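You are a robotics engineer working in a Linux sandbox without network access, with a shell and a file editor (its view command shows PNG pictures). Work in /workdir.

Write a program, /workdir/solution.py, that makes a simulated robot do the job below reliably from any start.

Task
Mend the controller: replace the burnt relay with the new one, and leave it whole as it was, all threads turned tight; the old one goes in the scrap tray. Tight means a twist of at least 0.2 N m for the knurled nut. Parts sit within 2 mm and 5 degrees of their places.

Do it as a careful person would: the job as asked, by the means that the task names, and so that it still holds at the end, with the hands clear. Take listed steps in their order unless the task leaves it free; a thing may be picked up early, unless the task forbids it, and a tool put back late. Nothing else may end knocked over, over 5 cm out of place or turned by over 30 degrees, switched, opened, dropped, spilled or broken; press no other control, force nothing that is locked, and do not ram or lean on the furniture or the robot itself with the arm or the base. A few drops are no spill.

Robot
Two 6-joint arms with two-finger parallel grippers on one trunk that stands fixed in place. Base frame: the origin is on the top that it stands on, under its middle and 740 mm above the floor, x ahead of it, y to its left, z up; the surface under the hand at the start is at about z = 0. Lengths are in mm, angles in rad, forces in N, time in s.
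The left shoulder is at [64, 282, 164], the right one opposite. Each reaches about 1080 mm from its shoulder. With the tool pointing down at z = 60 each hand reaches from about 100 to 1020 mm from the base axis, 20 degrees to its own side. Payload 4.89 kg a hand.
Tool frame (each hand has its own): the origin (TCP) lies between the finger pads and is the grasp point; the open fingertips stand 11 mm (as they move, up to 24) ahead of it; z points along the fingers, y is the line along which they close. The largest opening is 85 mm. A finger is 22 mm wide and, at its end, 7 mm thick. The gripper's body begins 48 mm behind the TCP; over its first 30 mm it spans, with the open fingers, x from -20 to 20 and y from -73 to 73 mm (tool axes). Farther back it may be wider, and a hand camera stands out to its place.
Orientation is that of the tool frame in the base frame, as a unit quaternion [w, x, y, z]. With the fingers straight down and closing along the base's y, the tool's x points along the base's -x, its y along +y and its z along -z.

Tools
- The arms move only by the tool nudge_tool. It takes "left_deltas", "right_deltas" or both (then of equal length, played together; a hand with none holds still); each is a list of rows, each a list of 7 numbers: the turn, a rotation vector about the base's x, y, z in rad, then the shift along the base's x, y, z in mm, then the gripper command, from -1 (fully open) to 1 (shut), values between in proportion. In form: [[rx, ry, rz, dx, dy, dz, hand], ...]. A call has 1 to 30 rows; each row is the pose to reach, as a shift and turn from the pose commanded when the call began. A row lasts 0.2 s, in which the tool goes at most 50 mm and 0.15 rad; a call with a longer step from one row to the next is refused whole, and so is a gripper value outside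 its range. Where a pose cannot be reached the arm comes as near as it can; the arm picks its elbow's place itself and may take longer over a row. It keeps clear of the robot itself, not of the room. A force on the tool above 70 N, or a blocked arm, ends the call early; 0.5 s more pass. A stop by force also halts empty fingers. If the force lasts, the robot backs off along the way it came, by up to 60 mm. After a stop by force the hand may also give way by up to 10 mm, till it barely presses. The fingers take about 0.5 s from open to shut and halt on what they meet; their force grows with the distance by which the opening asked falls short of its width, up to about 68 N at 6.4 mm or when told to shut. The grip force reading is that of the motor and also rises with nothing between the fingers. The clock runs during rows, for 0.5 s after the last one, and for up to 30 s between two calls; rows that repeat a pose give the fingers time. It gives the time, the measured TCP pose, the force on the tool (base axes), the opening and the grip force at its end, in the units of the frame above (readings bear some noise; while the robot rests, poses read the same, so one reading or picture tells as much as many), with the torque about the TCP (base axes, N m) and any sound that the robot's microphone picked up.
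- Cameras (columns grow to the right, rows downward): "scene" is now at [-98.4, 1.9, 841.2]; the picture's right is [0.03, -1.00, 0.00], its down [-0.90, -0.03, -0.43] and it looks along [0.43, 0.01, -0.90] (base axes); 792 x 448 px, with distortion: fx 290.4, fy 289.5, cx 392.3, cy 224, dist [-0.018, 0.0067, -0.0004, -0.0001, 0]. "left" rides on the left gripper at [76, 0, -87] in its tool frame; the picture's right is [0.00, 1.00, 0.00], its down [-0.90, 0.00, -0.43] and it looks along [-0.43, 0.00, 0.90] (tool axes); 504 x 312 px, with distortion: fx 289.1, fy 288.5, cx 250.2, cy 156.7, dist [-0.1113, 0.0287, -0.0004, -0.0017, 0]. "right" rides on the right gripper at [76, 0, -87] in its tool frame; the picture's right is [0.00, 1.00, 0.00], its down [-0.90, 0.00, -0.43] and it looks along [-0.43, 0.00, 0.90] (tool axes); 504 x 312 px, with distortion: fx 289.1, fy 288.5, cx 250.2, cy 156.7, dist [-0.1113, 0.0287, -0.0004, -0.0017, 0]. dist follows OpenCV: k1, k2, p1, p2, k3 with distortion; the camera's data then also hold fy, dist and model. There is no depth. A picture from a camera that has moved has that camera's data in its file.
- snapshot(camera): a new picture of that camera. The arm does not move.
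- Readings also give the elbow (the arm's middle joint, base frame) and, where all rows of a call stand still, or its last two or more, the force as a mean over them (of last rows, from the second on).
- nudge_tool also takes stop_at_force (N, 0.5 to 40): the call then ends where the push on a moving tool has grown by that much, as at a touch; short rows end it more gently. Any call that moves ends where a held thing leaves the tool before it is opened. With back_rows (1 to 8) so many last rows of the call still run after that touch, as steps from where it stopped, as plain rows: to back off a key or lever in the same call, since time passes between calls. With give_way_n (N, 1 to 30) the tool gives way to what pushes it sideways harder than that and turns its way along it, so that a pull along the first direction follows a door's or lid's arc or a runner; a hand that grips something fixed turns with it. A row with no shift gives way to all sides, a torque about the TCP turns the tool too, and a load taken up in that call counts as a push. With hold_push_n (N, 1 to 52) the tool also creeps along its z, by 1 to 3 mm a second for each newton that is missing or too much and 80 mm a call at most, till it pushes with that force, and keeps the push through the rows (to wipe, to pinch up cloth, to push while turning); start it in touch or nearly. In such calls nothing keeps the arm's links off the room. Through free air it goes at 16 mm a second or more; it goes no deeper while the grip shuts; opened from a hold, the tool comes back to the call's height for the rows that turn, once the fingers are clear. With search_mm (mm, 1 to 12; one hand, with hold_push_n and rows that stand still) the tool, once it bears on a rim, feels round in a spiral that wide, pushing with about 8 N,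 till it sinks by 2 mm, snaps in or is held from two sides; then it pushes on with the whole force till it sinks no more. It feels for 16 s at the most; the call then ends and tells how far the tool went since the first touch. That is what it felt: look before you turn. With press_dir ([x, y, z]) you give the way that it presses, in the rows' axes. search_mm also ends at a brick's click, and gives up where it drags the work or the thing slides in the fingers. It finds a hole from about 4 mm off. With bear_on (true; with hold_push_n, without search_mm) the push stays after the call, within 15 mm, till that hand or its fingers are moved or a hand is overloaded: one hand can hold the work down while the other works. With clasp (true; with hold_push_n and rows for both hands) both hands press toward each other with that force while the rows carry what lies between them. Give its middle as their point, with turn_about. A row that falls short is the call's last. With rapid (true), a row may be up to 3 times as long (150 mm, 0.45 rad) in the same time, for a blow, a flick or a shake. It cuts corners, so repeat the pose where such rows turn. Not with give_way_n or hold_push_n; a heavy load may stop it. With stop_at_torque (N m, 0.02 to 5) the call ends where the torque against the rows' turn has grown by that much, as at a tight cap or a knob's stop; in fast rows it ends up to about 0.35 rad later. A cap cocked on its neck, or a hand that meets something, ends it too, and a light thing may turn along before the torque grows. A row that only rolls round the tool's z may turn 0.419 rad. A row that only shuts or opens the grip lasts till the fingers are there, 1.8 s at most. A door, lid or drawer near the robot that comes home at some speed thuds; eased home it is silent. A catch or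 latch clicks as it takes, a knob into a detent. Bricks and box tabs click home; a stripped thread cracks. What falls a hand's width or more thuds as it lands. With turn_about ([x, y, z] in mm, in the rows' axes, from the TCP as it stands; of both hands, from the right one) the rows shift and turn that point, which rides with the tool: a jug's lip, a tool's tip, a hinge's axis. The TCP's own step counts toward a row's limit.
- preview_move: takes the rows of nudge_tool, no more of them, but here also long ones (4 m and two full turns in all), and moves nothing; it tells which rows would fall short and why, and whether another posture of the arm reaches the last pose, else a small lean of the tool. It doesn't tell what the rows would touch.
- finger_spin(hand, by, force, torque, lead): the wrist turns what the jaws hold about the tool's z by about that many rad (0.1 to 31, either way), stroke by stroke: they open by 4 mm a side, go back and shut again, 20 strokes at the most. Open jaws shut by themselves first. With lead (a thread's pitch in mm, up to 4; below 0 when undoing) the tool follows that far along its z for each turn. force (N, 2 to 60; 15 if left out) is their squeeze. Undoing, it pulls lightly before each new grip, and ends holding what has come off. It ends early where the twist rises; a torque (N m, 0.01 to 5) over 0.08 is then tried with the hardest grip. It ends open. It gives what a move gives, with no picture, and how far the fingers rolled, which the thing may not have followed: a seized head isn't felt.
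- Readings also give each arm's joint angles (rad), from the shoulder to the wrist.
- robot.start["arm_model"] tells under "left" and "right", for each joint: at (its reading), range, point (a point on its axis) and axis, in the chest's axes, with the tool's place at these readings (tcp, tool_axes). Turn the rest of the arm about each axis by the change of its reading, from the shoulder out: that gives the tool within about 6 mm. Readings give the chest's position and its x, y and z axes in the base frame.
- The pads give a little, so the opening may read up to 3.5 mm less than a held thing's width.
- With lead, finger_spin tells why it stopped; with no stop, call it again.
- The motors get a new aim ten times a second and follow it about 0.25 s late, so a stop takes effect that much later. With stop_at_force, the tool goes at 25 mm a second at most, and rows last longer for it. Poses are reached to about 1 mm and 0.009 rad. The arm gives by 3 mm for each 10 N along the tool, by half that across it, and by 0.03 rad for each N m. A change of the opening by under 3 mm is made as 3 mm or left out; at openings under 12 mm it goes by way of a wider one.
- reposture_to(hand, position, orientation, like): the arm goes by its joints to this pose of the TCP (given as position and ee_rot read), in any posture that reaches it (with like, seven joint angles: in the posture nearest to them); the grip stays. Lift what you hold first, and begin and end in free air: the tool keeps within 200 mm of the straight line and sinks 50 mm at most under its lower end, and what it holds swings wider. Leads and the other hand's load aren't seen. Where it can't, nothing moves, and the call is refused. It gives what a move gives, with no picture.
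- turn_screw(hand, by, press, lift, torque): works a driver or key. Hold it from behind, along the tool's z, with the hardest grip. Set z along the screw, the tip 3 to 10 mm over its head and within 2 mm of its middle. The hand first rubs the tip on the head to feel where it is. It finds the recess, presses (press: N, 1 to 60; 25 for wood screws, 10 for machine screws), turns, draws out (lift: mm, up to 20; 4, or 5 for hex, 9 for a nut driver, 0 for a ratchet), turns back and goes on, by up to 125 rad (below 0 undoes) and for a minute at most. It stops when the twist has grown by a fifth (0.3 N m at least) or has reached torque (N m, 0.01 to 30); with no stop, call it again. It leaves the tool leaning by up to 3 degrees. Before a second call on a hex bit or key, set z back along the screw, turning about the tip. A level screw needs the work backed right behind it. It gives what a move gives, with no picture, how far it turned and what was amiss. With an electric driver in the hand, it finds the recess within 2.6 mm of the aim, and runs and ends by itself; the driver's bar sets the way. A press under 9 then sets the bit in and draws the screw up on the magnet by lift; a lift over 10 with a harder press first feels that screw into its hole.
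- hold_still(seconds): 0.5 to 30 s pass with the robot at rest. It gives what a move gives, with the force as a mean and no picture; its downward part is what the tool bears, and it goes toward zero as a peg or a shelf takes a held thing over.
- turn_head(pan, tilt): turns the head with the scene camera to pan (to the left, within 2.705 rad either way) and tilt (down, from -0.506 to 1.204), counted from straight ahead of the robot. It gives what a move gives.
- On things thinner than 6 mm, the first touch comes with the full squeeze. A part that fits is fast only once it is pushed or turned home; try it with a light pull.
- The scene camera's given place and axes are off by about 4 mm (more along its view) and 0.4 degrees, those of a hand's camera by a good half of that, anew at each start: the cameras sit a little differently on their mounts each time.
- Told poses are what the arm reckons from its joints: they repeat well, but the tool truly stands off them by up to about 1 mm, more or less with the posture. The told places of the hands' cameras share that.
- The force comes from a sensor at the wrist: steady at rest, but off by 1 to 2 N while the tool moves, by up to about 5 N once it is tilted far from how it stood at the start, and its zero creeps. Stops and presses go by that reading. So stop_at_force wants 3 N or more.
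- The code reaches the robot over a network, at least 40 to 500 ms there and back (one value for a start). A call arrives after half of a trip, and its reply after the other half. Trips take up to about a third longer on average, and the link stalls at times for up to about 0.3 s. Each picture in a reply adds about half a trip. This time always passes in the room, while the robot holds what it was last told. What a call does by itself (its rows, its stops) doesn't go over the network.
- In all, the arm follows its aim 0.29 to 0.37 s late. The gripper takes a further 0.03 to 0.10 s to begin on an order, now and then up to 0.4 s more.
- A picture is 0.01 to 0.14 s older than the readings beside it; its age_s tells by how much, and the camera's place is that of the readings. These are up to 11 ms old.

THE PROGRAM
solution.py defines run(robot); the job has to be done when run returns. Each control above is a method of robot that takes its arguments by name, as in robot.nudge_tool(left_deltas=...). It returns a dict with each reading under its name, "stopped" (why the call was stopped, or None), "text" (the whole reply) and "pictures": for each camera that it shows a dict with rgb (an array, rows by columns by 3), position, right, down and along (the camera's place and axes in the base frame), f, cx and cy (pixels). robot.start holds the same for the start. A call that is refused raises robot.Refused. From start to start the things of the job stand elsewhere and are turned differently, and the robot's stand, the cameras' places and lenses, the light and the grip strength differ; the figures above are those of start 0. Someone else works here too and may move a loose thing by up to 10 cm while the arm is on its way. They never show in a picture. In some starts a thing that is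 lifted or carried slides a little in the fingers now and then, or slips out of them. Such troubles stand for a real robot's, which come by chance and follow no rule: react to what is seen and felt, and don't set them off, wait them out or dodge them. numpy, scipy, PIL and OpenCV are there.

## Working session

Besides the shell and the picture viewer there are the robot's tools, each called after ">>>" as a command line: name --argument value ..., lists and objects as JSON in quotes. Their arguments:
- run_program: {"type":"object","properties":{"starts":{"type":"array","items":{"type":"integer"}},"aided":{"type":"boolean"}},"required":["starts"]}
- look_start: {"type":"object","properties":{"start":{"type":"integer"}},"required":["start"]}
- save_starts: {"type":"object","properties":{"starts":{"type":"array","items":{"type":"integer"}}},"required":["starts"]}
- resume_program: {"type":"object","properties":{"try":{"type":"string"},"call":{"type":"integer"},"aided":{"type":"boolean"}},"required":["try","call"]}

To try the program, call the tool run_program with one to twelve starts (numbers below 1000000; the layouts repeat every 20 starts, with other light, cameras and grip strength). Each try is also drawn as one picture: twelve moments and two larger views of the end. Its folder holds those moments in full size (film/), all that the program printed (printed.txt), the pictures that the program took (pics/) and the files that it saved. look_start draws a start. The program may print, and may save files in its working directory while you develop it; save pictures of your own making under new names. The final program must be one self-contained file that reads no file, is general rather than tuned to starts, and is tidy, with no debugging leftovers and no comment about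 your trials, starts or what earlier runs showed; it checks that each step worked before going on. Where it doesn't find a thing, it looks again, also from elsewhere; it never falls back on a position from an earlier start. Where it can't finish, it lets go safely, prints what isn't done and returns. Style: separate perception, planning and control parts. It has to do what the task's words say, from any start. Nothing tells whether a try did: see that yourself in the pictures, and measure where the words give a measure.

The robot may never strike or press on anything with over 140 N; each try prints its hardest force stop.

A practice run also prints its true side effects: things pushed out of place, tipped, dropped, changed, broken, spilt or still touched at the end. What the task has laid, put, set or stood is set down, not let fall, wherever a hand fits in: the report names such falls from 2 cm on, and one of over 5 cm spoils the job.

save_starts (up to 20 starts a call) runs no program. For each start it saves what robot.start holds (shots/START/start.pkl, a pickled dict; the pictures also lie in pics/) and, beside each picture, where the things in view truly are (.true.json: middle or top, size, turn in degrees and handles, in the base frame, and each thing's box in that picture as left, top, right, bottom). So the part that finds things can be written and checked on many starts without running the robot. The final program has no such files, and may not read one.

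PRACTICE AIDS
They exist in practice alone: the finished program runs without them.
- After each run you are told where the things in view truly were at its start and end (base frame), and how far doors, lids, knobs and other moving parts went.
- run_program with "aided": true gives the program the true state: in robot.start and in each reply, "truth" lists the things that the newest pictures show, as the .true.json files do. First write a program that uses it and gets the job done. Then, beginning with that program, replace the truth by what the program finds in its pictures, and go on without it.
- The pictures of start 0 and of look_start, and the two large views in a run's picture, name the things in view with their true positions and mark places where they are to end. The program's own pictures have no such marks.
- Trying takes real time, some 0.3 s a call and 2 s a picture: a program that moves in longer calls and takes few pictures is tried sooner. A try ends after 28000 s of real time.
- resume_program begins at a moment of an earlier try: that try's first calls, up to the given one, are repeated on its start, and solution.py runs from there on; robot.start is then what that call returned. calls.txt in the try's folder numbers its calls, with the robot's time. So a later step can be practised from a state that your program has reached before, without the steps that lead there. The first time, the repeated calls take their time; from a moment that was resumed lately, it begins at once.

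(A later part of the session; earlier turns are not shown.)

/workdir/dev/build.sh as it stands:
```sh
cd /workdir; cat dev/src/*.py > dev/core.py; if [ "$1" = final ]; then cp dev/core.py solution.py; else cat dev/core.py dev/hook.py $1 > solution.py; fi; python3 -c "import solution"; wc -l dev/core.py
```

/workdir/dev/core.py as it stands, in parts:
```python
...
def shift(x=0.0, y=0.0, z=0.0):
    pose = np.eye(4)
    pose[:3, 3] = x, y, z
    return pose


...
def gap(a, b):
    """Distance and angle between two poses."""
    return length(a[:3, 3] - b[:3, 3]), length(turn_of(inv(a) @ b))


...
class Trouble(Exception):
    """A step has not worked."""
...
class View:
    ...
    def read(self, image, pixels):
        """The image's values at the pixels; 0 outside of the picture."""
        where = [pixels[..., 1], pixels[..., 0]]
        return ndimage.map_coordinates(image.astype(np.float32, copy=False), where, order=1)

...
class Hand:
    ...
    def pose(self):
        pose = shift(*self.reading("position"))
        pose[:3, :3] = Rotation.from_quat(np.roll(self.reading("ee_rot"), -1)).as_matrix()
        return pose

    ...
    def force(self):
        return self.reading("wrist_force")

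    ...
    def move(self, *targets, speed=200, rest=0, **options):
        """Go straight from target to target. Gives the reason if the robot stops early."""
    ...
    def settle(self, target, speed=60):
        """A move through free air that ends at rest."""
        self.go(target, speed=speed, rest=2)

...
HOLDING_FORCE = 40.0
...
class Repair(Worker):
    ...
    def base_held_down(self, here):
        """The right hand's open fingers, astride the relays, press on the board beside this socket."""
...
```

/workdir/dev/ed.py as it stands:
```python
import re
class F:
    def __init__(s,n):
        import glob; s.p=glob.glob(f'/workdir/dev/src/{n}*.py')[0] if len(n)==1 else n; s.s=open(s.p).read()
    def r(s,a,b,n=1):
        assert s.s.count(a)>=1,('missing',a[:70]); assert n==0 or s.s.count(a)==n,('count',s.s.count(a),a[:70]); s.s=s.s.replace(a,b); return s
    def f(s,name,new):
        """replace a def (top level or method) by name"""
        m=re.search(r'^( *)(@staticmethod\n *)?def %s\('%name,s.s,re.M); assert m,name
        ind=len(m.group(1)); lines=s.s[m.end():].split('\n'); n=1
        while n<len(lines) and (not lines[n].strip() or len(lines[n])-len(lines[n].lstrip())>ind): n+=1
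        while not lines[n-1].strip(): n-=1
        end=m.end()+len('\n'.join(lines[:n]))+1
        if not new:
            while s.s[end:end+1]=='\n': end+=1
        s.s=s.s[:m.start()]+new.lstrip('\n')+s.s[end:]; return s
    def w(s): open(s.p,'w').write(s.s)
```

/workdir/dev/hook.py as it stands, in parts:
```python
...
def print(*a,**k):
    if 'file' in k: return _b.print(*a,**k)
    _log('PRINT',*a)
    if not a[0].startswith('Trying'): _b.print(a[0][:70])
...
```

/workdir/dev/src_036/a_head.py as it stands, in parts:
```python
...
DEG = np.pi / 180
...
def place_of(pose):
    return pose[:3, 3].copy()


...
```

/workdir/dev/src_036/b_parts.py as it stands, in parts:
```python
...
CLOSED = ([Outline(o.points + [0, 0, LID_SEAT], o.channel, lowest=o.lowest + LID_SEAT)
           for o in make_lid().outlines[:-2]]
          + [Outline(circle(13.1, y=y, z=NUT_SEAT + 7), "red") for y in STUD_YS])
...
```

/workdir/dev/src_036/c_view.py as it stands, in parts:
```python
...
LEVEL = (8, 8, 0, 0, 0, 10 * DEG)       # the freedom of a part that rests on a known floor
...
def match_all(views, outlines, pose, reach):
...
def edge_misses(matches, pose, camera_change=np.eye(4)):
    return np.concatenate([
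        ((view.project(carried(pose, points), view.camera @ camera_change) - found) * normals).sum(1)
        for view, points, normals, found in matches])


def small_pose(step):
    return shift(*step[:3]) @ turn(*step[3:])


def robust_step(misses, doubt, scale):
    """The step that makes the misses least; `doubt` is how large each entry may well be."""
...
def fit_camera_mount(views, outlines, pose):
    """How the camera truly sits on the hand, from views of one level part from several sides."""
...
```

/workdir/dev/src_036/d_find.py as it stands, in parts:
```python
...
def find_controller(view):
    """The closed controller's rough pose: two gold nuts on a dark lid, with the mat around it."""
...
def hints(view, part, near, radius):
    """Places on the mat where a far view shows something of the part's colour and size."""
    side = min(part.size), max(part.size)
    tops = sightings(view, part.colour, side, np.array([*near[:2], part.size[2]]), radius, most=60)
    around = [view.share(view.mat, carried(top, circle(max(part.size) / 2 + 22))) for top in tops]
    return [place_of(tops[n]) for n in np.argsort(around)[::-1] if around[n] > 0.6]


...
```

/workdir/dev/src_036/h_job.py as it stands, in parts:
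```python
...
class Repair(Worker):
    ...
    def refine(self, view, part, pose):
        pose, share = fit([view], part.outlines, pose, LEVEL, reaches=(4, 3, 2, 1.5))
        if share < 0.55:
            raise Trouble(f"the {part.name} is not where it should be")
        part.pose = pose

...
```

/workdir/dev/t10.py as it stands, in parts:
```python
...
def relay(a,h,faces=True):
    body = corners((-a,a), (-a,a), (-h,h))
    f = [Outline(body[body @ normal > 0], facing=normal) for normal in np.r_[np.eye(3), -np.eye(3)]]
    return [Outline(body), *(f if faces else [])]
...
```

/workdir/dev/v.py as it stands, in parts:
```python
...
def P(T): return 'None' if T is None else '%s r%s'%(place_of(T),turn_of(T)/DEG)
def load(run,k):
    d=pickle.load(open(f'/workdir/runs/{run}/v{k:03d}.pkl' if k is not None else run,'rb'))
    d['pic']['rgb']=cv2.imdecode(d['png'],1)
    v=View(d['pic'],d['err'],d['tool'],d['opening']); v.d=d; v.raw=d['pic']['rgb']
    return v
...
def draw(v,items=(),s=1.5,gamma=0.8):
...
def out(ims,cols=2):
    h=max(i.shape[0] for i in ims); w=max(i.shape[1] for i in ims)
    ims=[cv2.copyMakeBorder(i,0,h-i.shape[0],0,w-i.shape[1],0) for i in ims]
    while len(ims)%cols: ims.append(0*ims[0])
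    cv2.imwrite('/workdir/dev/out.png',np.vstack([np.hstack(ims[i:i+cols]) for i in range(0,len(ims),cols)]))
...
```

```bash
cd /workdir/dev && cat > e22.py <<'E'
from ed import F
F('h').r('''                if hand.pose[2, 3] < tool[2, 3] + 2.5:
''','''                if hand.pose[2, 3] < tool[2, 3] + 0.28 * tips:
''').r('''        with self.base_held_down(here):
''','''        with self.base_held_down(here) as press:
''').r('''            while hand.pose[2, 3] < pull[2, 3] + 9 or slack - hand.force[2] > 4:
                if slack - hand.force[2] > 58:
                    raise Trouble("the burnt relay does not come out")
                hand.settle(shift(z=3) @ hand.aim, speed=8)
            relay.fitted = False
''','''            for _ in range(25):
                press()
                hand.move(shift(z=3) @ hand.aim, speed=8, rest=2)
                strain = slack - hand.force[2]
                if strain < 4 and hand.pose[2, 3] > pull[2, 3] + 9:
                    relay.fitted = False
                    return
                if strain > 58:
                    break
            raise Trouble("the burnt relay does not come out")
''').r('''        """The right hand's open fingers, astride the relays, press on the board beside this socket."""
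        left, right''','''        """The right hand's open fingers, astride the relays, press on the board beside this socket.

        Gives a function that renews the push.
        """
        def press():
            for _ in range(4):
                missing = HOLDING_FORCE - (right.force[2] - slack)
                if missing > 4:
                    right.move(shift(z=-missing / 3) @ right.aim, speed=12, rest=2)
            if gap(right.pose, hold)[0] > 7:
                raise Trouble("the right hand has slid off the base")

        left, right''').r('''            for _ in range(4):
                missing = HOLDING_FORCE - (right.force[2] - slack)
                if missing > 3:
                    right.settle(shift(z=-missing / 3) @ right.aim, speed=12)
            yield
''','''            press()
            yield press
''').w()
E
python e22.py && bash build.sh && cat > unused.py <<'E'
import ast,re
s=open('/workdir/dev/core.py').read(); t=ast.parse(s)
names=set()
for n in ast.walk(t):
    if isinstance(n,(ast.FunctionDef,ast.ClassDef)): names.add(n.name)
    if isinstance(n,ast.Name) and isinstance(n.ctx,ast.Store): names.add(n.id)
    if isinstance(n,ast.Attribute) and isinstance(n.ctx,ast.Store): names.add(n.attr)
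    if isinstance(n,ast.alias): names.add(n.asname or n.name)
print([n for n in names if len(re.findall(r'\b%s\b'%n,s))<2])
for f in ast.walk(t):
    if isinstance(f,ast.FunctionDef):
        st={n.id for n in ast.walk(f) if isinstance(n,ast.Name) and isinstance(n.ctx,ast.Store)}|{a.arg for a in f.args.args}
        ld={n.id for n in ast.walk(f) if isinstance(n,ast.Name) and isinstance(n.ctx,ast.Load)}
        if st-ld-{'_'}: print(f.name,st-ld-{'_'})
print([i+1 for i,l in enumerate(s.split('\n')) if len(l)>120])
E
python unused.py; grep -h "settle<base_held_down" ../runs/036*/log.txt | awk '{print}' | sed -E 's/ +/ /g; s/\[ /[/g' | cut -d' ' -f5-7,13-15 | head -30 | tr '\n' ';'
```

```text
2048 dev/core.py
[]
read {'self'}
look_for {'leads'}
refine {'self'}
[]
[269.9 43.5 43.7] [-2. -0.3 32.1];[270.3 43.2 43.9] [-4. 1.9 36.6];[321. 43.2 44.3] [-4.3 -2.3 34.2];[321.5 43.2 44.9] [0.6 -0.2 4.9];[321.6 44.3 42.7] [-2.3 0.3 35.8];[321.1 43.7 43.8] [-1.3 -0.4 32.6];[321.2 43.7 43.6] [-2.1 -0.6 39.9];[320.2 92.1 44.3] [-2.1 0. 31.7];[320.2 92.2 43.7] [-3.4 0.2 37.7];[320.4 92.3 43.6] [-5.5 -0.1 40.1];[320.2 42.9 44.6] [-2.9 -4.8 32.3];[320.5 42.8 44.5] F [-3.2 -5.5;[269.9 92.3 44.5] [-2.5 -3.5 33.;[269.9 93.3 43. F [-4.4 -1.2;[269.9 93.3 42.9] F [-3.1 0.2;[320.8 91. 44.5] F [-2.2 -4.5;[320.7 91.7 43.4] [-3.3 -2.3 36.2];[320.7 91.8 43.2] F [-3.5 -1.7;[320.2 92.6 44.8] [-2.5 -5.2 31.6];[320.7 92.9 44.5] [-3.5 -5. 38.6];[320.6 94. 44.5] [-3.3 -0.8 29.6];[320.4 94.2 43.1] [-3.7 -1.9 33.6];[320.4 94.3 43. F [-4.8 -1.2;[271.1 -7.9 43.7] [-2.4 -1.3 34.8];[271.1 -7.9 43.8] [-3.1 -1.1 39.8];[321.5 92.6 44.4] [-0.2 -3.1 31.6];[321. 93.1 44.6] [0.2 -0.4 5.2];[320.6 93.2 44.2] [-1.2 -0.5 36.3];[321.1 93.2 44.4] [-1.6 -2.5 32.;[321.2 93.3 44.3] [-2.2 -3.1 37.1];
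```

```bash
cd /workdir/dev && cat > e23.py <<'E'
from ed import F
F('g').r('leads += filter(self.bench.open_at, hints(view, part, place, 220)[:1])','leads.extend(filter(self.bench.open_at, hints(view, part, place, 220)[:1]))').w()
F('c').r('    def read(self, image, pixels):','    @staticmethod\n    def read(image, pixels):').w()
F('h').r('    def refine(self, view, part, pose):','    @staticmethod\n    def refine(view, part, pose):').w()
E
python e23.py && bash build.sh && python unused.py
```

```text
2050 dev/core.py
[]
[]
```

>>> run_program --starts '[57,59,62,63,64,69,70,71,73,74,76,68]' --aided true

```text
start 57: the program ran to its end; ended at 957 s after 433 calls; force stops 0; side effects: none; picture: runs/037_start57/film.png
truly, at the start (base frame, mm): finned lid middle [320.0, 110.0, 56.0], turned -90.0 degrees; new relay middle [414.0, 236.0, 14.0], turned 144.0 degrees; knurled nut middle [320.0, 182.0, 78.0], turned -90.0 degrees; knurled nut middle [320.0, 38.0, 78.0], turned -90.0 degrees; scrap tray top [396.0, -141.0, 4.0], turned -58.0 degrees; leaflet middle [587.0, 63.0, 133.0], turned -91.0 degrees; heat sink middle [610.0, -256.0, 14.0], turned -91.0 degrees; parts bin middle [640.0, -255.0, 35.0], turned -91.0 degrees; scrap tray middle [396.0, -141.0, 11.0], turned -58.0 degrees; heat sink middle [669.0, -255.0, 14.0], turned -92.0 degrees; capacitor middle [595.0, -378.0, 23.0], turned -88.0 degrees; capacitor middle [638.0, -379.0, 23.0], turned -87.0 degrees; parts bin middle [640.0, -400.0, 35.0], turned -88.0 degrees; capacitor middle [597.0, -424.0, 23.0], turned -90.0 degrees; capacitor middle [640.0, -424.0, 23.0], turned -88.0 degrees
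truly, at the end (base frame, mm): finned lid middle [320.0, 110.0, 55.0], turned -90.0 degrees; knurled nut middle [320.0, 182.0, 78.0], turned 70.0 degrees; knurled nut middle [320.0, 38.0, 78.0], turned -35.0 degrees; burnt relay middle [397.0, -140.0, 21.0], turned -90.0 degrees; scrap tray top [396.0, -141.0, 4.0], turned -58.0 degrees; capacitor middle [597.0, -424.0, 23.0], turned -90.0 degrees; capacitor middle [595.0, -378.0, 23.0], turned -88.0 degrees; capacitor middle [640.0, -424.0, 23.0], turned -88.0 degrees; parts bin middle [640.0, -400.0, 35.0], turned -88.0 degrees; capacitor middle [638.0, -379.0, 23.0], turned -87.0 degrees
The relay is replaced and the controller is closed and tight.

start 59: the program ran to its end; ended at 723 s after 400 calls; force stops 0; side effects: none; picture: runs/037_start59/film.png
truly, at the start (base frame, mm): finned lid middle [320.0, 110.0, 56.0], turned -90.0 degrees; new relay middle [436.0, 91.0, 14.0], turned 97.0 degrees; knurled nut middle [320.0, 182.0, 78.0], turned -90.0 degrees; knurled nut middle [320.0, 38.0, 78.0], turned -90.0 degrees; scrap tray top [437.0, -113.0, 4.0], turned -86.0 degrees; leaflet middle [632.0, 59.0, 133.0], turned -92.0 degrees; scrap tray middle [437.0, -113.0, 11.0], turned -86.0 degrees; heat sink middle [610.0, -256.0, 14.0], turned -91.0 degrees; parts bin middle [640.0, -255.0, 35.0], turned -91.0 degrees; heat sink middle [669.0, -255.0, 14.0], turned -92.0 degrees; capacitor middle [595.0, -378.0, 23.0], turned -88.0 degrees; capacitor middle [638.0, -378.0, 23.0], turned -87.0 degrees; parts bin middle [640.0, -400.0, 35.0], turned -88.0 degrees; capacitor middle [597.0, -424.0, 23.0], turned -90.0 degrees; capacitor middle [640.0, -423.0, 23.0], turned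 -88.0 degrees; controller base middle [320.0, 110.0, 44.0], turned -90.0 degrees
truly, at the end (base frame, mm): finned lid middle [320.0, 109.0, 55.0], turned -90.0 degrees; knurled nut middle [320.0, 182.0, 78.0], turned -112.0 degrees; knurled nut middle [320.0, 38.0, 78.0], turned -23.0 degrees; burnt relay middle [437.0, -112.0, 21.0], turned -90.0 degrees; scrap tray top [437.0, -113.0, 4.0], turned -86.0 degrees; capacitor middle [597.0, -424.0, 23.0], turned -90.0 degrees; capacitor middle [595.0, -378.0, 23.0], turned -88.0 degrees; capacitor middle [640.0, -423.0, 23.0], turned -88.0 degrees; parts bin middle [640.0, -400.0, 35.0], turned -88.0 degrees; capacitor middle [638.0, -378.0, 23.0], turned -87.0 degrees
The relay is replaced and the controller is closed and tight.

start 62: the program ran to its end; ended at 882 s after 456 calls; force stops 0; side effects: none; picture: runs/037_start62/film.png
truly, at the start (base frame, mm): finned lid middle [320.0, 60.0, 56.0], turned -90.0 degrees; new relay middle [226.0, 230.0, 14.0], turned -178.0 degrees; knurled nut middle [320.0, 132.0, 78.0], turned -90.0 degrees; knurled nut middle [320.0, -12.0, 78.0], turned -90.0 degrees; scrap tray top [438.0, 114.0, 4.0], turned 98.0 degrees; leaflet middle [616.0, 19.0, 133.0], turned -92.0 degrees; scrap tray middle [438.0, 114.0, 11.0], turned 98.0 degrees; heat sink middle [610.0, -306.0, 14.0], turned -91.0 degrees; parts bin middle [640.0, -305.0, 35.0], turned -91.0 degrees; heat sink middle [669.0, -305.0, 14.0], turned -92.0 degrees; controller base middle [320.0, 60.0, 44.0], turned -90.0 degrees
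truly, at the end (base frame, mm): finned lid middle [320.0, 59.0, 55.0], turned -90.0 degrees; knurled nut middle [320.0, 132.0, 78.0], turned -173.0 degrees; knurled nut middle [320.0, -12.0, 78.0], turned -135.0 degrees; burnt relay middle [438.0, 114.0, 21.0], turned -90.0 degrees; scrap tray top [438.0, 114.0, 4.0], turned 98.0 degrees; capacitor middle [597.0, -474.0, 23.0], turned -90.0 degrees; capacitor middle [595.0, -428.0, 23.0], turned -88.0 degrees; capacitor middle [640.0, -473.0, 23.0], turned -88.0 degrees; capacitor middle [638.0, -428.0, 23.0], turned -87.0 degrees; parts bin middle [640.0, -450.0, 35.0], turned -88.0 degrees; heat sink middle [610.0, -306.0, 14.0], turned -91.0 degrees; parts bin middle [640.0, -305.0, 35.0], turned -91.0 degrees
The relay is replaced and the controller is closed and tight.

start 63: the program ran to its end; ended at 745 s after 407 calls; force stops 0; side effects: none; picture: runs/037_start63/film.png
truly, at the start (base frame, mm): finned lid middle [320.0, 110.0, 56.0], turned -90.0 degrees; new relay middle [428.0, 80.0, 14.0], turned -179.0 degrees; knurled nut middle [320.0, 182.0, 78.0], turned -90.0 degrees; knurled nut middle [320.0, 38.0, 78.0], turned -90.0 degrees; scrap tray top [392.0, -162.0, 4.0], turned -115.0 degrees; leaflet middle [596.0, 182.0, 133.0], turned -85.0 degrees; heat sink middle [610.0, -256.0, 14.0], turned -91.0 degrees; parts bin middle [640.0, -255.0, 35.0], turned -91.0 degrees; scrap tray middle [392.0, -162.0, 11.0], turned -115.0 degrees; controller base middle [320.0, 110.0, 44.0], turned -90.0 degrees; heat sink middle [669.0, -255.0, 14.0], turned -92.0 degrees; capacitor middle [595.0, -378.0, 23.0], turned -88.0 degrees; capacitor middle [638.0, -378.0, 23.0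], turned -87.0 degrees
truly, at the end (base frame, mm): finned lid middle [319.0, 110.0, 55.0], turned -90.0 degrees; knurled nut middle [320.0, 182.0, 78.0], turned 62.0 degrees; knurled nut middle [320.0, 38.0, 78.0], turned -155.0 degrees; burnt relay middle [392.0, -161.0, 21.0], turned -90.0 degrees; scrap tray top [392.0, -162.0, 4.0], turned -115.0 degrees; capacitor middle [597.0, -424.0, 23.0], turned -90.0 degrees; capacitor middle [595.0, -378.0, 23.0], turned -88.0 degrees; capacitor middle [640.0, -423.0, 23.0], turned -88.0 degrees; parts bin middle [640.0, -400.0, 35.0], turned -88.0 degrees; capacitor middle [638.0, -378.0, 23.0], turned -87.0 degrees
The relay is replaced and the controller is closed and tight.

start 64: the program ran to its end; ended at 805 s after 414 calls; force stops 0; side effects: none; picture: runs/037_start64/film.png
truly, at the start (base frame, mm): finned lid middle [320.0, 110.0, 56.0], turned -90.0 degrees; new relay middle [471.0, 261.0, 14.0], turned 28.0 degrees; knurled nut middle [320.0, 182.0, 78.0], turned -90.0 degrees; knurled nut middle [320.0, 38.0, 78.0], turned -90.0 degrees; scrap tray top [333.0, -191.0, 4.0], turned -71.0 degrees; leaflet middle [640.0, 214.0, 133.0], turned -88.0 degrees; heat sink middle [610.0, -256.0, 14.0], turned -91.0 degrees; parts bin middle [640.0, -255.0, 35.0], turned -91.0 degrees; heat sink middle [669.0, -255.0, 14.0], turned -92.0 degrees; scrap tray middle [333.0, -191.0, 11.0], turned -71.0 degrees; tray middle [1040.0, 470.0, 71.0], turned 90.0 degrees; capacitor middle [595.0, -378.0, 23.0], turned -88.0 degrees; capacitor middle [638.0, -378.0, 23.0], turned -87.0 degrees; controller base middle [320.0, 110.0, 44.0], turned -90.0 degrees
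truly, at the end (base frame, mm): finned lid middle [320.0, 110.0, 55.0], turned -90.0 degrees; knurled nut middle [320.0, 182.0, 78.0], turned 53.0 degrees; knurled nut middle [320.0, 38.0, 78.0], turned -15.0 degrees; burnt relay middle [333.0, -190.0, 21.0], turned -90.0 degrees; scrap tray top [333.0, -191.0, 4.0], turned -71.0 degrees; capacitor middle [597.0, -424.0, 23.0], turned -90.0 degrees; capacitor middle [595.0, -378.0, 23.0], turned -88.0 degrees; capacitor middle [640.0, -423.0, 23.0], turned -88.0 degrees; parts bin middle [640.0, -400.0, 35.0], turned -88.0 degrees; capacitor middle [638.0, -378.0, 23.0], turned -87.0 degrees
The relay is replaced and the controller is closed and tight.

start 69: the program ran to its end; ended at 698 s after 385 calls; force stops 0; side effects: none; picture: runs/037_start69/film.png
truly, at the start (base frame, mm): finned lid middle [270.0, 60.0, 56.0], turned -90.0 degrees; new relay middle [329.0, 314.0, 14.0], turned -130.0 degrees; knurled nut middle [270.0, 132.0, 78.0], turned -90.0 degrees; knurled nut middle [270.0, -12.0, 78.0], turned -90.0 degrees; scrap tray top [336.0, -135.0, 4.0], turned -87.0 degrees; leaflet middle [578.0, 159.0, 133.0], turned -86.0 degrees; parts bin middle [590.0, -305.0, 35.0], turned -91.0 degrees; heat sink middle [560.0, -306.0, 14.0], turned -91.0 degrees; heat sink middle [619.0, -305.0, 14.0], turned -92.0 degrees; scrap tray middle [336.0, -135.0, 11.0], turned -87.0 degrees; capacitor middle [545.0, -428.0, 23.0], turned -88.0 degrees; capacitor middle [588.0, -428.0, 23.0], turned -87.0 degrees; parts bin middle [590.0, -450.0, 35.0], turned -88.0 degrees; capacitor middle [547.0, -474.0, 23.0], turned -90.0 degrees; capacitor middle [590.0, -473.0, 23.0], turned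 -88.0 degrees
truly, at the end (base frame, mm): finned lid middle [269.0, 60.0, 55.0], turned -90.0 degrees; knurled nut middle [270.0, 132.0, 78.0], turned 176.0 degrees; knurled nut middle [270.0, -12.0, 78.0], turned -42.0 degrees; burnt relay middle [336.0, -135.0, 21.0], turned -90.0 degrees; scrap tray top [336.0, -135.0, 4.0], turned -87.0 degrees; capacitor middle [547.0, -474.0, 23.0], turned -90.0 degrees; capacitor middle [545.0, -428.0, 23.0], turned -88.0 degrees; capacitor middle [590.0, -473.0, 23.0], turned -88.0 degrees; capacitor middle [588.0, -428.0, 23.0], turned -87.0 degrees; parts bin middle [590.0, -450.0, 35.0], turned -88.0 degrees; heat sink middle [560.0, -306.0, 14.0], turned -91.0 degrees; parts bin middle [590.0, -305.0, 35.0], turned -91.0 degrees; heat sink middle [619.0, -305.0, 14.0], turned -92.0 degrees
The relay is replaced and the controller is closed and tight.

start 70: the program ran to its end; ended at 822 s after 403 calls; force stops 0; side effects: none; picture: runs/037_start70/film.png
truly, at the start (base frame, mm): finned lid middle [270.0, 60.0, 56.0], turned -90.0 degrees; new relay middle [378.0, 42.0, 14.0], turned -159.0 degrees; knurled nut middle [270.0, 132.0, 78.0], turned -90.0 degrees; knurled nut middle [270.0, -12.0, 78.0], turned -90.0 degrees; scrap tray top [348.0, -167.0, 4.0], turned -107.0 degrees; leaflet middle [554.0, 131.0, 133.0], turned -95.0 degrees; parts bin middle [590.0, -305.0, 35.0], turned -91.0 degrees; heat sink middle [560.0, -306.0, 14.0], turned -91.0 degrees; heat sink middle [619.0, -305.0, 14.0], turned -92.0 degrees; scrap tray middle [348.0, -167.0, 11.0], turned -107.0 degrees; capacitor middle [545.0, -428.0, 23.0], turned -88.0 degrees; capacitor middle [588.0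, -428.0, 23.0], turned -87.0 degrees; parts bin middle [590.0, -450.0, 35.0], turned -88.0 degrees
truly, at the end (base frame, mm): finned lid middle [269.0, 60.0, 55.0], turned -90.0 degrees; knurled nut middle [270.0, 132.0, 78.0], turned 143.0 degrees; knurled nut middle [270.0, -12.0, 78.0], turned -130.0 degrees; burnt relay middle [349.0, -167.0, 21.0], turned -90.0 degrees; scrap tray top [348.0, -167.0, 4.0], turned -107.0 degrees; capacitor middle [547.0, -474.0, 23.0], turned -90.0 degrees; capacitor middle [545.0, -428.0, 23.0], turned -88.0 degrees; capacitor middle [590.0, -473.0, 23.0], turned -88.0 degrees; parts bin middle [590.0, -450.0, 35.0], turned -88.0 degrees; capacitor middle [588.0, -428.0, 23.0], turned -87.0 degrees; heat sink middle [560.0, -306.0, 14.0], turned -91.0 degrees; parts bin middle [590.0, -305.0, 35.0], turned -91.0 degrees; heat sink middle [619.0, -305.0, 14.0], turned -92.0 degrees
The relay is replaced and the controller is closed and tight.

start 71: the program ran to its end; ended at 772 s after 433 calls; force stops 0; side effects: none; picture: runs/037_start71/film.png
truly, at the start (base frame, mm): finned lid middle [320.0, 110.0, 56.0], turned -90.0 degrees; new relay middle [416.0, 361.0, 14.0], turned -138.0 degrees; knurled nut middle [320.0, 182.0, 78.0], turned -90.0 degrees; knurled nut middle [320.0, 38.0, 78.0], turned -90.0 degrees; scrap tray top [447.0, -108.0, 4.0], turned -90.0 degrees; leaflet middle [609.0, 200.0, 133.0], turned -85.0 degrees; heat sink middle [610.0, -256.0, 14.0], turned -91.0 degrees; parts bin middle [640.0, -255.0, 35.0], turned -91.0 degrees; scrap tray middle [447.0, -108.0, 11.0], turned -90.0 degrees; heat sink middle [669.0, -255.0, 14.0], turned -92.0 degrees;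 capacitor middle [595.0, -378.0, 23.0], turned -88.0 degrees; capacitor middle [638.0, -378.0, 23.0], turned -87.0 degrees; parts bin middle [640.0, -400.0, 35.0], turned -88.0 degrees; capacitor middle [597.0, -424.0, 23.0], turned -90.0 degrees; capacitor middle [640.0, -423.0, 23.0], turned -88.0 degrees
truly, at the end (base frame, mm): finned lid middle [320.0, 110.0, 55.0], turned -90.0 degrees; knurled nut middle [320.0, 182.0, 78.0], turned 59.0 degrees; knurled nut middle [320.0, 38.0, 78.0], turned -32.0 degrees; burnt relay middle [447.0, -107.0, 21.0], turned -90.0 degrees; scrap tray top [447.0, -108.0, 4.0], turned -90.0 degrees; capacitor middle [597.0, -424.0, 23.0], turned -90.0 degrees; capacitor middle [595.0, -378.0, 23.0], turned -88.0 degrees; capacitor middle [640.0, -423.0, 23.0], turned -88.0 degrees; parts bin middle [640.0, -400.0, 35.0], turned -88.0 degrees; capacitor middle [638.0, -378.0, 23.0], turned -87.0 degrees
The relay is replaced and the controller is closed and tight.

start 73: the program ran to its end; ended at 231 s after 106 calls; force stops 0; side effects: none; picture: runs/037_start73/film.png
truly, at the start (base frame, mm): finned lid middle [320.0, 110.0, 56.0], turned -90.0 degrees; new relay middle [412.0, 199.0, 14.0], turned 143.0 degrees; knurled nut middle [320.0, 182.0, 78.0], turned -90.0 degrees; knurled nut middle [320.0, 38.0, 78.0], turned -90.0 degrees; scrap tray top [344.0, -120.0, 4.0], turned -75.0 degrees; leaflet middle [597.0, 206.0, 133.0], turned -82.0 degrees; heat sink middle [610.0, -256.0, 14.0], turned -91.0 degrees; parts bin middle [640.0, -255.0, 35.0], turned -91.0 degrees; heat sink middle [669.0, -255.0, 14.0], turned -92.0 degrees; scrap tray middle [344.0, -120.0, 11.0], turned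 -75.0 degrees; capacitor middle [595.0, -378.0, 23.0], turned -88.0 degrees; capacitor middle [638.0, -378.0, 23.0], turned -87.0 degrees; parts bin middle [640.0, -400.0, 35.0], turned -88.0 degrees; capacitor middle [597.0, -424.0, 23.0], turned -90.0 degrees; capacitor middle [640.0, -423.0, 23.0], turned -88.0 degrees; controller base middle [320.0, 110.0, 44.0], turned -90.0 degrees
truly, at the end (base frame, mm): finned lid middle [320.0, 110.0, 56.0], turned -90.0 degrees; new relay middle [412.0, 199.0, 14.0], turned 143.0 degrees; knurled nut middle [320.0, 182.0, 78.0], turned -90.0 degrees; knurled nut middle [320.0, 38.0, 78.0], turned -90.0 degrees; scrap tray top [344.0, -120.0, 4.0], turned -75.0 degrees; capacitor middle [597.0, -424.0, 23.0], turned -90.0 degrees; capacitor middle [595.0, -378.0, 23.0], turned -88.0 degrees; capacitor middle [640.0, -423.0, 23.0], turned -88.0 degrees; parts bin middle [640.0, -400.0, 35.0], turned -88.0 degrees; capacitor middle [638.0, -378.0, 23.0], turned -87.0 degrees; leaflet middle [597.0, 206.0, 133.0], turned -82.0 degrees
Giving up: the controller does not look as expected. Not done: survey

start 74: the program ran to its end; ended at 792 s after 402 calls; force stops 0; side effects: none; picture: runs/037_start74/film.png
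truly, at the start (base frame, mm): finned lid middle [220.0, 110.0, 56.0], turned -90.0 degrees; new relay middle [93.0, 168.0, 14.0], turned 162.0 degrees; knurled nut middle [220.0, 182.0, 78.0], turned -90.0 degrees; knurled nut middle [220.0, 38.0, 78.0], turned -90.0 degrees; scrap tray top [347.0, -118.0, 4.0], turned -117.0 degrees; leaflet middle [503.0, 204.0, 133.0], turned -95.0 degrees; parts bin middle [540.0, -255.0, 35.0], turned -91.0 degrees; heat sink middle [569.0, -255.0, 14.0], turned -92.0 degrees; heat sink middle [510.0, -256.0, 14.0], turned -91.0 degrees; scrap tray middle [347.0, -118.0, 11.0], turned -117.0 degrees; capacitor middle [538.0, -378.0, 23.0], turned -87.0 degrees; capacitor middle [495.0, -378.0, 23.0], turned -88.0 degrees; parts bin middle [540.0, -400.0, 35.0], turned -88.0 degrees
truly, at the end (base frame, mm): finned lid middle [219.0, 110.0, 55.0], turned -90.0 degrees; knurled nut middle [220.0, 182.0, 78.0], turned -35.0 degrees; knurled nut middle [220.0, 38.0, 78.0], turned 164.0 degrees; burnt relay middle [347.0, -119.0, 21.0], turned -90.0 degrees; scrap tray top [347.0, -118.0, 4.0], turned -117.0 degrees; capacitor middle [497.0, -424.0, 23.0], turned -90.0 degrees; capacitor middle [540.0, -423.0, 23.0], turned -88.0 degrees; capacitor middle [495.0, -378.0, 23.0], turned -88.0 degrees; parts bin middle [540.0, -400.0, 35.0], turned -88.0 degrees; capacitor middle [538.0, -378.0, 23.0], turned -87.0 degrees; leaflet middle [503.0, 204.0, 133.0], turned -95.0 degrees; heat sink middle [510.0, -256.0, 14.0], turned -91.0 degrees; parts bin middle [540.0, -255.0, 35.0], turned -91.0 degrees; heat sink middle [569.0, -255.0, 14.0], turned -92.0 degrees
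The relay is replaced and the controller is closed and tight.

start 76: the program ran to its end; ended at 815 s after 451 calls; force stops 0; side effects: none; picture: runs/037_start76/film.png
truly, at the start (base frame, mm): finned lid middle [320.0, 110.0, 56.0], turned -90.0 degrees; new relay middle [200.0, 159.0, 14.0], turned -138.0 degrees; knurled nut middle [320.0, 182.0, 78.0], turned -90.0 degrees; knurled nut middle [320.0, 38.0, 78.0], turned -90.0 degrees; scrap tray top [429.0, -94.0, 4.0], turned -81.0 degrees; heat sink middle [610.0, -256.0, 14.0], turned -91.0 degrees; parts bin middle [640.0, -255.0, 35.0], turned -91.0 degrees; scrap tray middle [429.0, -94.0, 11.0], turned -81.0 degrees; leaflet middle [620.0, 103.0, 133.0], turned -95.0 degrees; heat sink middle [669.0, -255.0, 14.0], turned -92.0 degrees; capacitor middle [595.0, -378.0, 23.0], turned -88.0 degrees; capacitor middle [638.0, -378.0, 23.0], turned -87.0 degrees; parts bin middle [640.0, -400.0, 35.0], turned -88.0 degrees; controller base middle [320.0, 110.0, 44.0], turned -90.0 degrees; capacitor middle [597.0, -424.0, 23.0], turned -90.0 degrees; capacitor middle [640.0, -423.0, 23.0], turned -88.0 degrees
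truly, at the end (base frame, mm): finned lid middle [320.0, 110.0, 55.0], turned -90.0 degrees; knurled nut middle [320.0, 182.0, 78.0], turned -4.0 degrees; knurled nut middle [320.0, 38.0, 78.0], turned -86.0 degrees; burnt relay middle [429.0, -93.0, 21.0], turned -90.0 degrees; scrap tray top [429.0, -94.0, 4.0], turned -81.0 degrees; capacitor middle [597.0, -424.0, 23.0], turned -90.0 degrees; capacitor middle [595.0, -378.0, 23.0], turned -88.0 degrees; capacitor middle [640.0, -423.0, 23.0], turned -88.0 degrees; parts bin middle [640.0, -400.0, 35.0], turned -88.0 degrees; capacitor middle [638.0, -378.0, 23.0], turned -87.0 degrees
The relay is replaced and the controller is closed and tight.

start 68: the program ran to its end; ended at 749 s after 392 calls; force stops 0; side effects: none; picture: runs/037_start68/film.png
truly, at the start (base frame, mm): finned lid middle [270.0, 60.0, 56.0], turned -90.0 degrees; new relay middle [373.0, 333.0, 14.0], turned -141.0 degrees; knurled nut middle [270.0, 132.0, 78.0], turned -90.0 degrees; knurled nut middle [270.0, -12.0, 78.0], turned -90.0 degrees; scrap tray top [250.0, -171.0, 4.0], turned -99.0 degrees; leaflet middle [546.0, -6.0, 133.0], turned -92.0 degrees; parts bin middle [590.0, -305.0, 35.0], turned -91.0 degrees; heat sink middle [560.0, -306.0, 14.0], turned -91.0 degrees; heat sink middle [619.0, -305.0, 14.0], turned -92.0 degrees; capacitor middle [545.0, -428.0, 23.0], turned -88.0 degrees; capacitor middle [588.0, -429.0, 23.0], turned -87.0 degrees; parts bin middle [590.0, -450.0, 35.0], turned -88.0 degrees; capacitor middle [547.0, -474.0, 23.0], turned -90.0 degrees; capacitor middle [590.0, -474.0, 23.0], turned -88.0 degrees; scrap tray middle [250.0, -171.0, 11.0], turned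 -99.0 degrees
truly, at the end (base frame, mm): finned lid middle [270.0, 60.0, 55.0], turned -90.0 degrees; knurled nut middle [270.0, 132.0, 78.0], turned -119.0 degrees; knurled nut middle [270.0, -12.0, 78.0], turned -130.0 degrees; burnt relay middle [250.0, -170.0, 21.0], turned -90.0 degrees; scrap tray top [250.0, -171.0, 4.0], turned -99.0 degrees; capacitor middle [547.0, -474.0, 23.0], turned -90.0 degrees; capacitor middle [545.0, -428.0, 23.0], turned -88.0 degrees; capacitor middle [590.0, -474.0, 23.0], turned -88.0 degrees; parts bin middle [590.0, -450.0, 35.0], turned -88.0 degrees; capacitor middle [588.0, -429.0, 23.0], turned -87.0 degrees; heat sink middle [560.0, -306.0, 14.0], turned -91.0 degrees; parts bin middle [590.0, -305.0, 35.0], turned -91.0 degrees; heat sink middle [619.0, -305.0, 14.0], turned -92.0 degrees
The relay is replaced and the controller is closed and tight.
```

```bash
cd /workdir && dev/S 037; grep -h "fit_camera_mount" runs/037_start73/log.txt | head -4; echo; for f in runs/0[23]*/log.txt; do grep -m1 fit_camera_mount $f | awk '{printf "%s ",$NF}'; done | tr ' ' '\n' | sort | uniq -c | tr '\n' ' '; cd dev; cat > t25.py <<'E'
from v import *
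run='037_start73'
s=load(run,1); rough=find_controller(s); print(P(rough))
V=[load(run,k) for k in range(2,7)]
e,p,sh=fit_camera_mount(V,CLOSED,rough); print(P(e),P(p),sh)
out([draw(v,[(CLOSED,p,(255,0,255))],1.1) for v in V[:4]],2)
E
python t25.py
```

```text
start57: 
start59: 
start62: new relay does not seem to sit right; something holds back lid
start63: 
start64: 
start68: 
start69: 
start70: 
start71: 
start73: controller does not look as expected x8
start74: 
start76: lid slipped @travel<set_aside<take_off 390,460,122; bar slipped @feel<lift<take_off 319,110,108
   fit_camera_mount [-6.2 -2.4  0.3] r[-0.1  1.6  0.1] [331.6 109.2   0. ] r[0.  0.  0.3] 0.47
   fit_camera_mount [-0.9 -2.4  0.2] r[-0.2  0.2 -0.4] [326.1 109.5   0. ] r[0.  0.  0.4] 0.65
   fit_camera_mount [ 0.  -1.9  0.3] r[-0.1 -0.   0.1] [326.3 109.5   0. ] r[ 0.   0.  -0.1] 0.48
   fit_camera_mount [-1.8 -2.4  0.3] r[-0.2  0.5 -0.3] [326.2 109.4   0. ] r[0.  0.  0.4] 0.65

      1 0.47       2 0.95      15 0.96      47 0.97      25 0.98 [332.4 109.1   0. ] r[ 0.   0.  -0.3]
[-6.2 -2.4  0.3] r[-0.1  1.6  0.1] [331.6 109.2   0. ] r[0.  0.  0.3] 0.46903504560729714
```

View /workdir/dev/out.png

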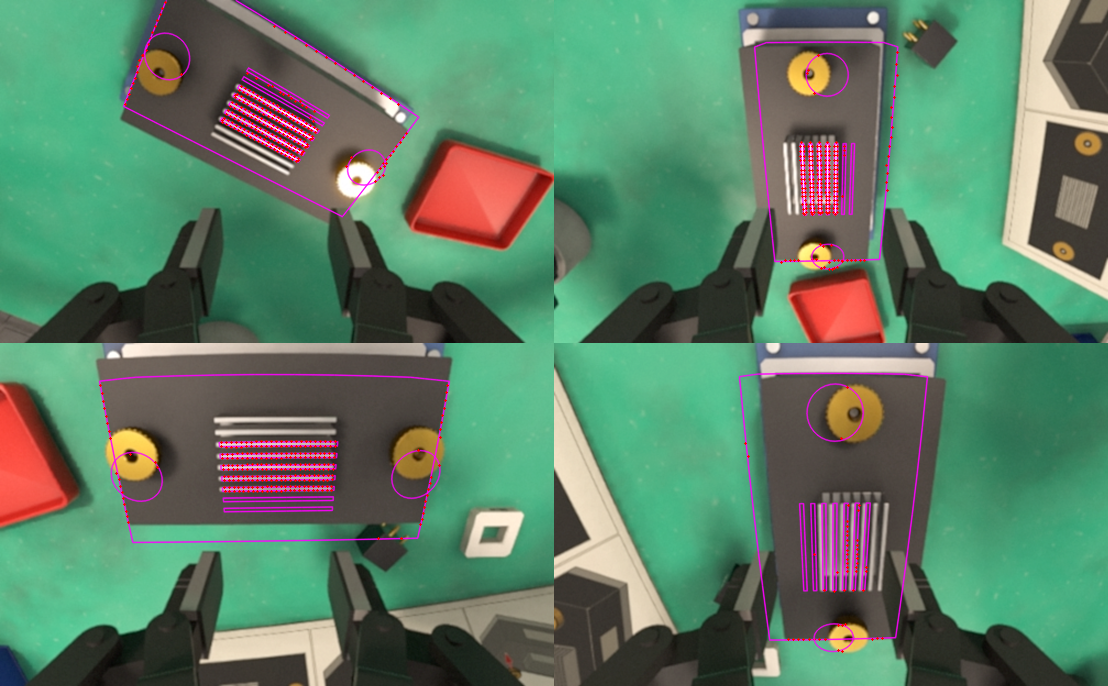

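```bash
cd /workdir/dev && cat > e24.py <<'E'
from ed import F
F('c').f('fit_camera_mount','''
def fit_camera_mount(views, outlines, pose):
    """How the camera truly sits on the hand, from views of one level part from several sides.

    The views are corrected accordingly. Also gives the part's pose and its edge share.
    """
    def mount(error):
        for view in views:
            view.camera = view.told_camera @ error
        return error

    doubt = [*LEVEL, 3, 3, 3, 0.4 * DEG, 0.4 * DEG, 0.4 * DEG]
    mount_error = mount(np.eye(4))
    for chosen, reach in zip([outlines[:1]] * 3 + [outlines] * 3, (12, 8, 4, 2, 1.5, 1.5)):
        matches, seen = match_all(views, chosen, pose, reach)
        step = robust_step(lambda s: edge_misses(matches, pose @ small_pose(s[:6]), small_pose(s[6:])),
                           doubt, reach / 3)
        pose, mount_error = pose @ small_pose(step[:6]), mount(mount_error @ small_pose(step[6:]))
    return mount_error, pose, (abs(edge_misses(matches, pose)) < 1.0).sum() / max(seen, 12)
''').w()
F('h').r('''        error, pose, share = fit_camera_mount(views, CLOSED, rough)
        if share < 0.8:
            raise Trouble("the controller does not look as expected")
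''','''        for guess in [pose for pose in map(find_controller, views) if pose is not None] + [rough]:
            error, pose, share = fit_camera_mount(views, CLOSED, guess)
            if share > 0.82:
                break
        else:
            raise Trouble("the controller does not look as expected")
''').w()
E
python e24.py && bash build.sh && cat > t26.py <<'E'
from v import *
import re
done=set()
for log in sorted(glob.glob('/workdir/runs/0[23]*/log.txt'))[::-1]:
    run=log.split('/')[-2]; s=run.split('start')[1]
    L=open(log).read().split('\n')
    if s in done or not L[0].startswith('STEP survey'): continue
    done.add(s)
    i=[n for n,l in enumerate(L) if 'fit_camera_mount' in l][0]
    ks=[int(l[3:6]) for l in L[:i] if l.startswith('P v')]
    try: H=load(run,ks[0]); V=[load(run,k) for k in ks[1:]]
    except Exception as e: continue
    rough=find_controller(H); G=[g for g in map(find_controller,V) if g is not None]
    R=[fit_camera_mount(V,CLOSED,g) for g in G]
    b=max(R,key=lambda r:r[2]) if R else None
    print(s,'head',(place_of(rough)-place_of(b[1]))[:2],place_of(b[1])[:2],place_of(b[0]),' '.join('%.2f'%r[2] for r in R),'%.1f'%max(gap(r[1],b[1])[0] for r in R))
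E
python t26.py
```

```text
2059 dev/core.py
76 head [3.8 5.4] [319.9 109.9] [-0.4 -3.  -0.1] 0.98 0.98 0.98 0.98 0.98 0.0
74 head [-0.9  4.7] [219.7 109.5] [-0.6 -3.8 11.6] 0.97 0.97 0.97 0.0
73 head [11.9 -0.5] [320.5 109.6] [-0.4 -1.9  0.1] 0.98 0.98 0.98 0.98 0.98 0.0
71 head [3.8 7.5] [320.  109.9] [-1.4 -2.5 -5.5] 0.44 0.66 0.92 0.97 0.97 2.4
70 head [-1.9 -1.1] [270.1  59.9] [-1.1 -0.   1.9] 0.97 0.97 0.97 0.97 0.97 0.0
69 head [1.1 2.7] [270.1  59.8] [ 0.1 -0.2  1.6] 0.96 0.96 0.96 0.96 0.96 0.0
68 head [6.7 2.9] [270.4  59.8] [ 0.9 -1.2  3.7] 0.98 0.98 0.98 0.98 0.98 0.0
64 head [1.3 5.9] [320.4 109.8] [ 0.5 -1.5  6.6] 0.96 0.96 0.96 0.96 0.96 0.0
63 head [5.6 1.2] [319.6 109.6] [-2.6 -0.1  1.8] 0.98 0.98 0.98 0.98 0.98 0.0
62 head [3.4 5.4] [320.2  59.4] [-0.   0.1  4.4] 0.97 0.97 0.97 0.97 0.97 0.0
59 head [-6.   4.4] [319.9 109.9] [-1.   1.2  1.9] 0.98 0.98 0.98 0.98 0.98 0.0
57 head [3.3 1.2] [319.9 109.9] [ 2.7 -0.4 -0.1] 0.96 0.96 0.96 0.96 0.96 0.0
65 head [ 8.4 -1.2] [219.9  59.7] [-0.1 -2.3 -0.5] 0.98 0.98 0.98 0.98 0.98 0.0
61 head [-2.7 -2.1] [270.1  59.5] [-1.1  0.5  4.6] 0.97 0.97 0.97 0.97 0.97 0.0
6 head [ 3.5 -2.1] [270.  111.2] [-0.6 -0.7 -3.3] 0.97 0.97 0.97 0.97 0.97 0.0
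58 head [-0.6  3. ] [269.9   9.5] [-0.4 -2.4  0.2] 0.97 0.97 0.97 0.97 0.97 0.0
56 head [4.1 3.8] [320.  108.9] [-1.6  0.8 -0.9] 0.97 0.97 0.97 0.97 0.97 0.0
55 head [-6.6  1.5] [269.9 109.8] [0.1 0.7 6. ] 0.98 0.98 0.98 0.98 0.98 0.0
52 head [-2.8  6.2] [320.   60.2] [-0.9 -0.7 -0.3] 0.98 0.98 0.98 0.98 0.98 0.0
47 head [-2.5 -1.7] [319.6 109.4] [1.9 0.9 1.7] 0.98 0.98 0.98 0.98 0.98 0.0
42 head [6.1 6.9] [320.3  59.9] [-0.7  0.6 -0.6] 0.97 0.97 0.97 0.97 0.97 0.0
20 head [ 5.7 -5.3] [269.6  59.9] [ 0.4 -1.1  6. ] 0.98 0.98 0.98 0.98 0.98 0.0
5 head [5.3 0.2] [220.4  60. ] [ 0.7 -2.7 -2.1] 0.97 0.97 0.97 0.97 0.97 0.0
3 head [4.6 5.6] [319.9 110.1] [ 1.  -0.8  0.3] 0.97 0.97 0.97 0.97 0.97 0.0
8 head [-0.8  5.4] [269.8  60. ] [ 0.  -2.6  1.1] 0.97 0.97 0.97 0.97 0.97 0.0
4 head [ 0.2 -2.1] [320.3 110.1] [ 1.  -0.5  4.4] 0.96 0.96 0.96 0.96 0.96 0.0
10 head [-0.3  3.7] [269.9  59.6] [2.1 1.3 5.4] 0.97 0.97 0.97 0.97 0.97 0.0
54 head [-1.2  8.3] [220.9 109.4] [-0.  -0.6 -0.5] 0.97 0.97 0.97 0.97 0.97 0.0
50 head [ 3.3 -4. ] [270.1  60.5] [ 0.4  1.5 -1.5] 0.97 0.97 0.97 0.97 0.97 0.0
48 head [-0.7  0.9] [269.8  59.6] [ 0.6 -0.7  2.7] 0.97 0.97 0.97 0.97 0.97 0.0
46 head [-1.1  1.1] [270.  109.9] [-2.5 -1.6  0. ] 0.97 0.97 0.97 0.97 0.97 0.0
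45 head [-0.7  9.7] [220.3  59.7] [-3.4  0.6  4.1] 0.95 0.95 0.95 0.95 0.95 0.0
44 head [-6.  -2.7] [320.8 110.2] [-0.2 -0.4  2.3] 0.97 0.97 0.97 0.97 0.97 0.0
43 head [ 3.7 -3.3] [319.8 110.3] [ 0.3  2.1 -1.8] 0.96 0.96 0.96 0.96 0.96 0.0
15 head [-9.8  6.5] [270.2 110.4] [ 0.6 -2.1  2.8] 0.97 0.69 0.97 0.97 0.97 1.1
37 head [5.3 6.4] [320.2 109.8] [-0.7  0.1  0.2] 0.97 0.97 0.97 0.97 0.97 0.0
35 head [-0.9 -1.1] [269.9 109.6] [-1.4 -0.2 -2.1] 0.96 0.96 0.96 0.96 0.96 0.0
34 head [7.  1.8] [219.9 109.9] [-0.1 -1.   3.3] 0.97 0.97 0.97 0.97 0.97 0.0
29 head [-2.8  3.6] [269.4  59.7] [-0.1  0.1 -0.8] 0.97 0.97 0.97 0.97 0.97 0.0
28 head [0.7 3.8] [270.4  60.1] [-4.3 -1.5  1.1] 0.96 0.96 0.96 0.96 0.96 0.0
33 head [-2.1 -7.4] [320.6 109.9] [-1.4 -0.8  1.2] 0.96 0.96 0.96 0.96 0.96 0.0
31 head [-2.6 -3.1] [319.7 109.9] [0.3 1.6 4.2] 0.98 0.98 0.98 0.98 0.98 0.0
23 head [3.7 5.7] [320.  110.4] [-1.5 -0.4  5.7] 0.97 0.97 0.97 0.97 0.97 0.0
21 head [-2.2  5.4] [270.5  60. ] [-2.1  0.9  0.3] 0.97 0.97 0.97 0.97 0.97 0.0
7 head [-8.3 -3.6] [320.2 110.1] [ 1.4 -0.3  4.4] 0.96 0.96 0.96 0.96 0.96 0.0
2 head [-1.5 -2.7] [320.3  60.1] [ 0.4 -0.5 -0.3] 0.98 0.98 0.98 0.98 0.98 0.0
1 head [-7.7 -0.3] [270.5  59.2] [ 0.5 -0.3  0.9] 0.98 0.98 0.98 0.98 0.98 0.0
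19 head [3.7 8.2] [321. 110.] [-0.2 -1.9 -3.8] 0.98 0.41 0.98 0.98 0.98 3.0
18 head [ 0.4 -0.7] [269.6  10.3] [-0.  -2.2 -0.4] 0.96 0.96 0.96 0.96 0.96 0.0
16 head [-0.3  6. ] [320.  109.7] [-2.6 -1.   4.8] 0.97 0.97 0.97 0.97 0.97 0.0
14 head [-0.1 -0.3] [220.6 110.8] [-0.   1.5  7.1] 0.96 0.96 0.96 0.96 0.96 0.0
12 head [4. 3.] [320.4  59.6] [ 1.4 -1.3  4.5] 0.97 0.97 0.97 0.97 0.97 0.0
0 head [1.  0.9] [270.8  59.2] [-0.7 -0.   1.7] 0.97 0.97 0.97 0.97 0.97 0.0
9 head [-1.7  2.8] [269.7  60.3] [0.3 1.4 2.1] 0.97 0.97 0.97 0.97 0.97 0.0
17 head [2.9 3.3] [320.5 110.3] [-0.6 -0.2 -4.6] 0.98 0.98 0.98 0.98 0.98 0.0
13 head [-3.2 -6.3] [319.9 109.7] [-1.9 -0.1  3.6] 0.97 0.97 0.97 0.97 0.97 0.0
11 head [-1.2  2.1] [320.3 109.8] [ 1.3 -2.6  2.6] 0.98 0.98 0.98 0.98 0.98 0.0
```

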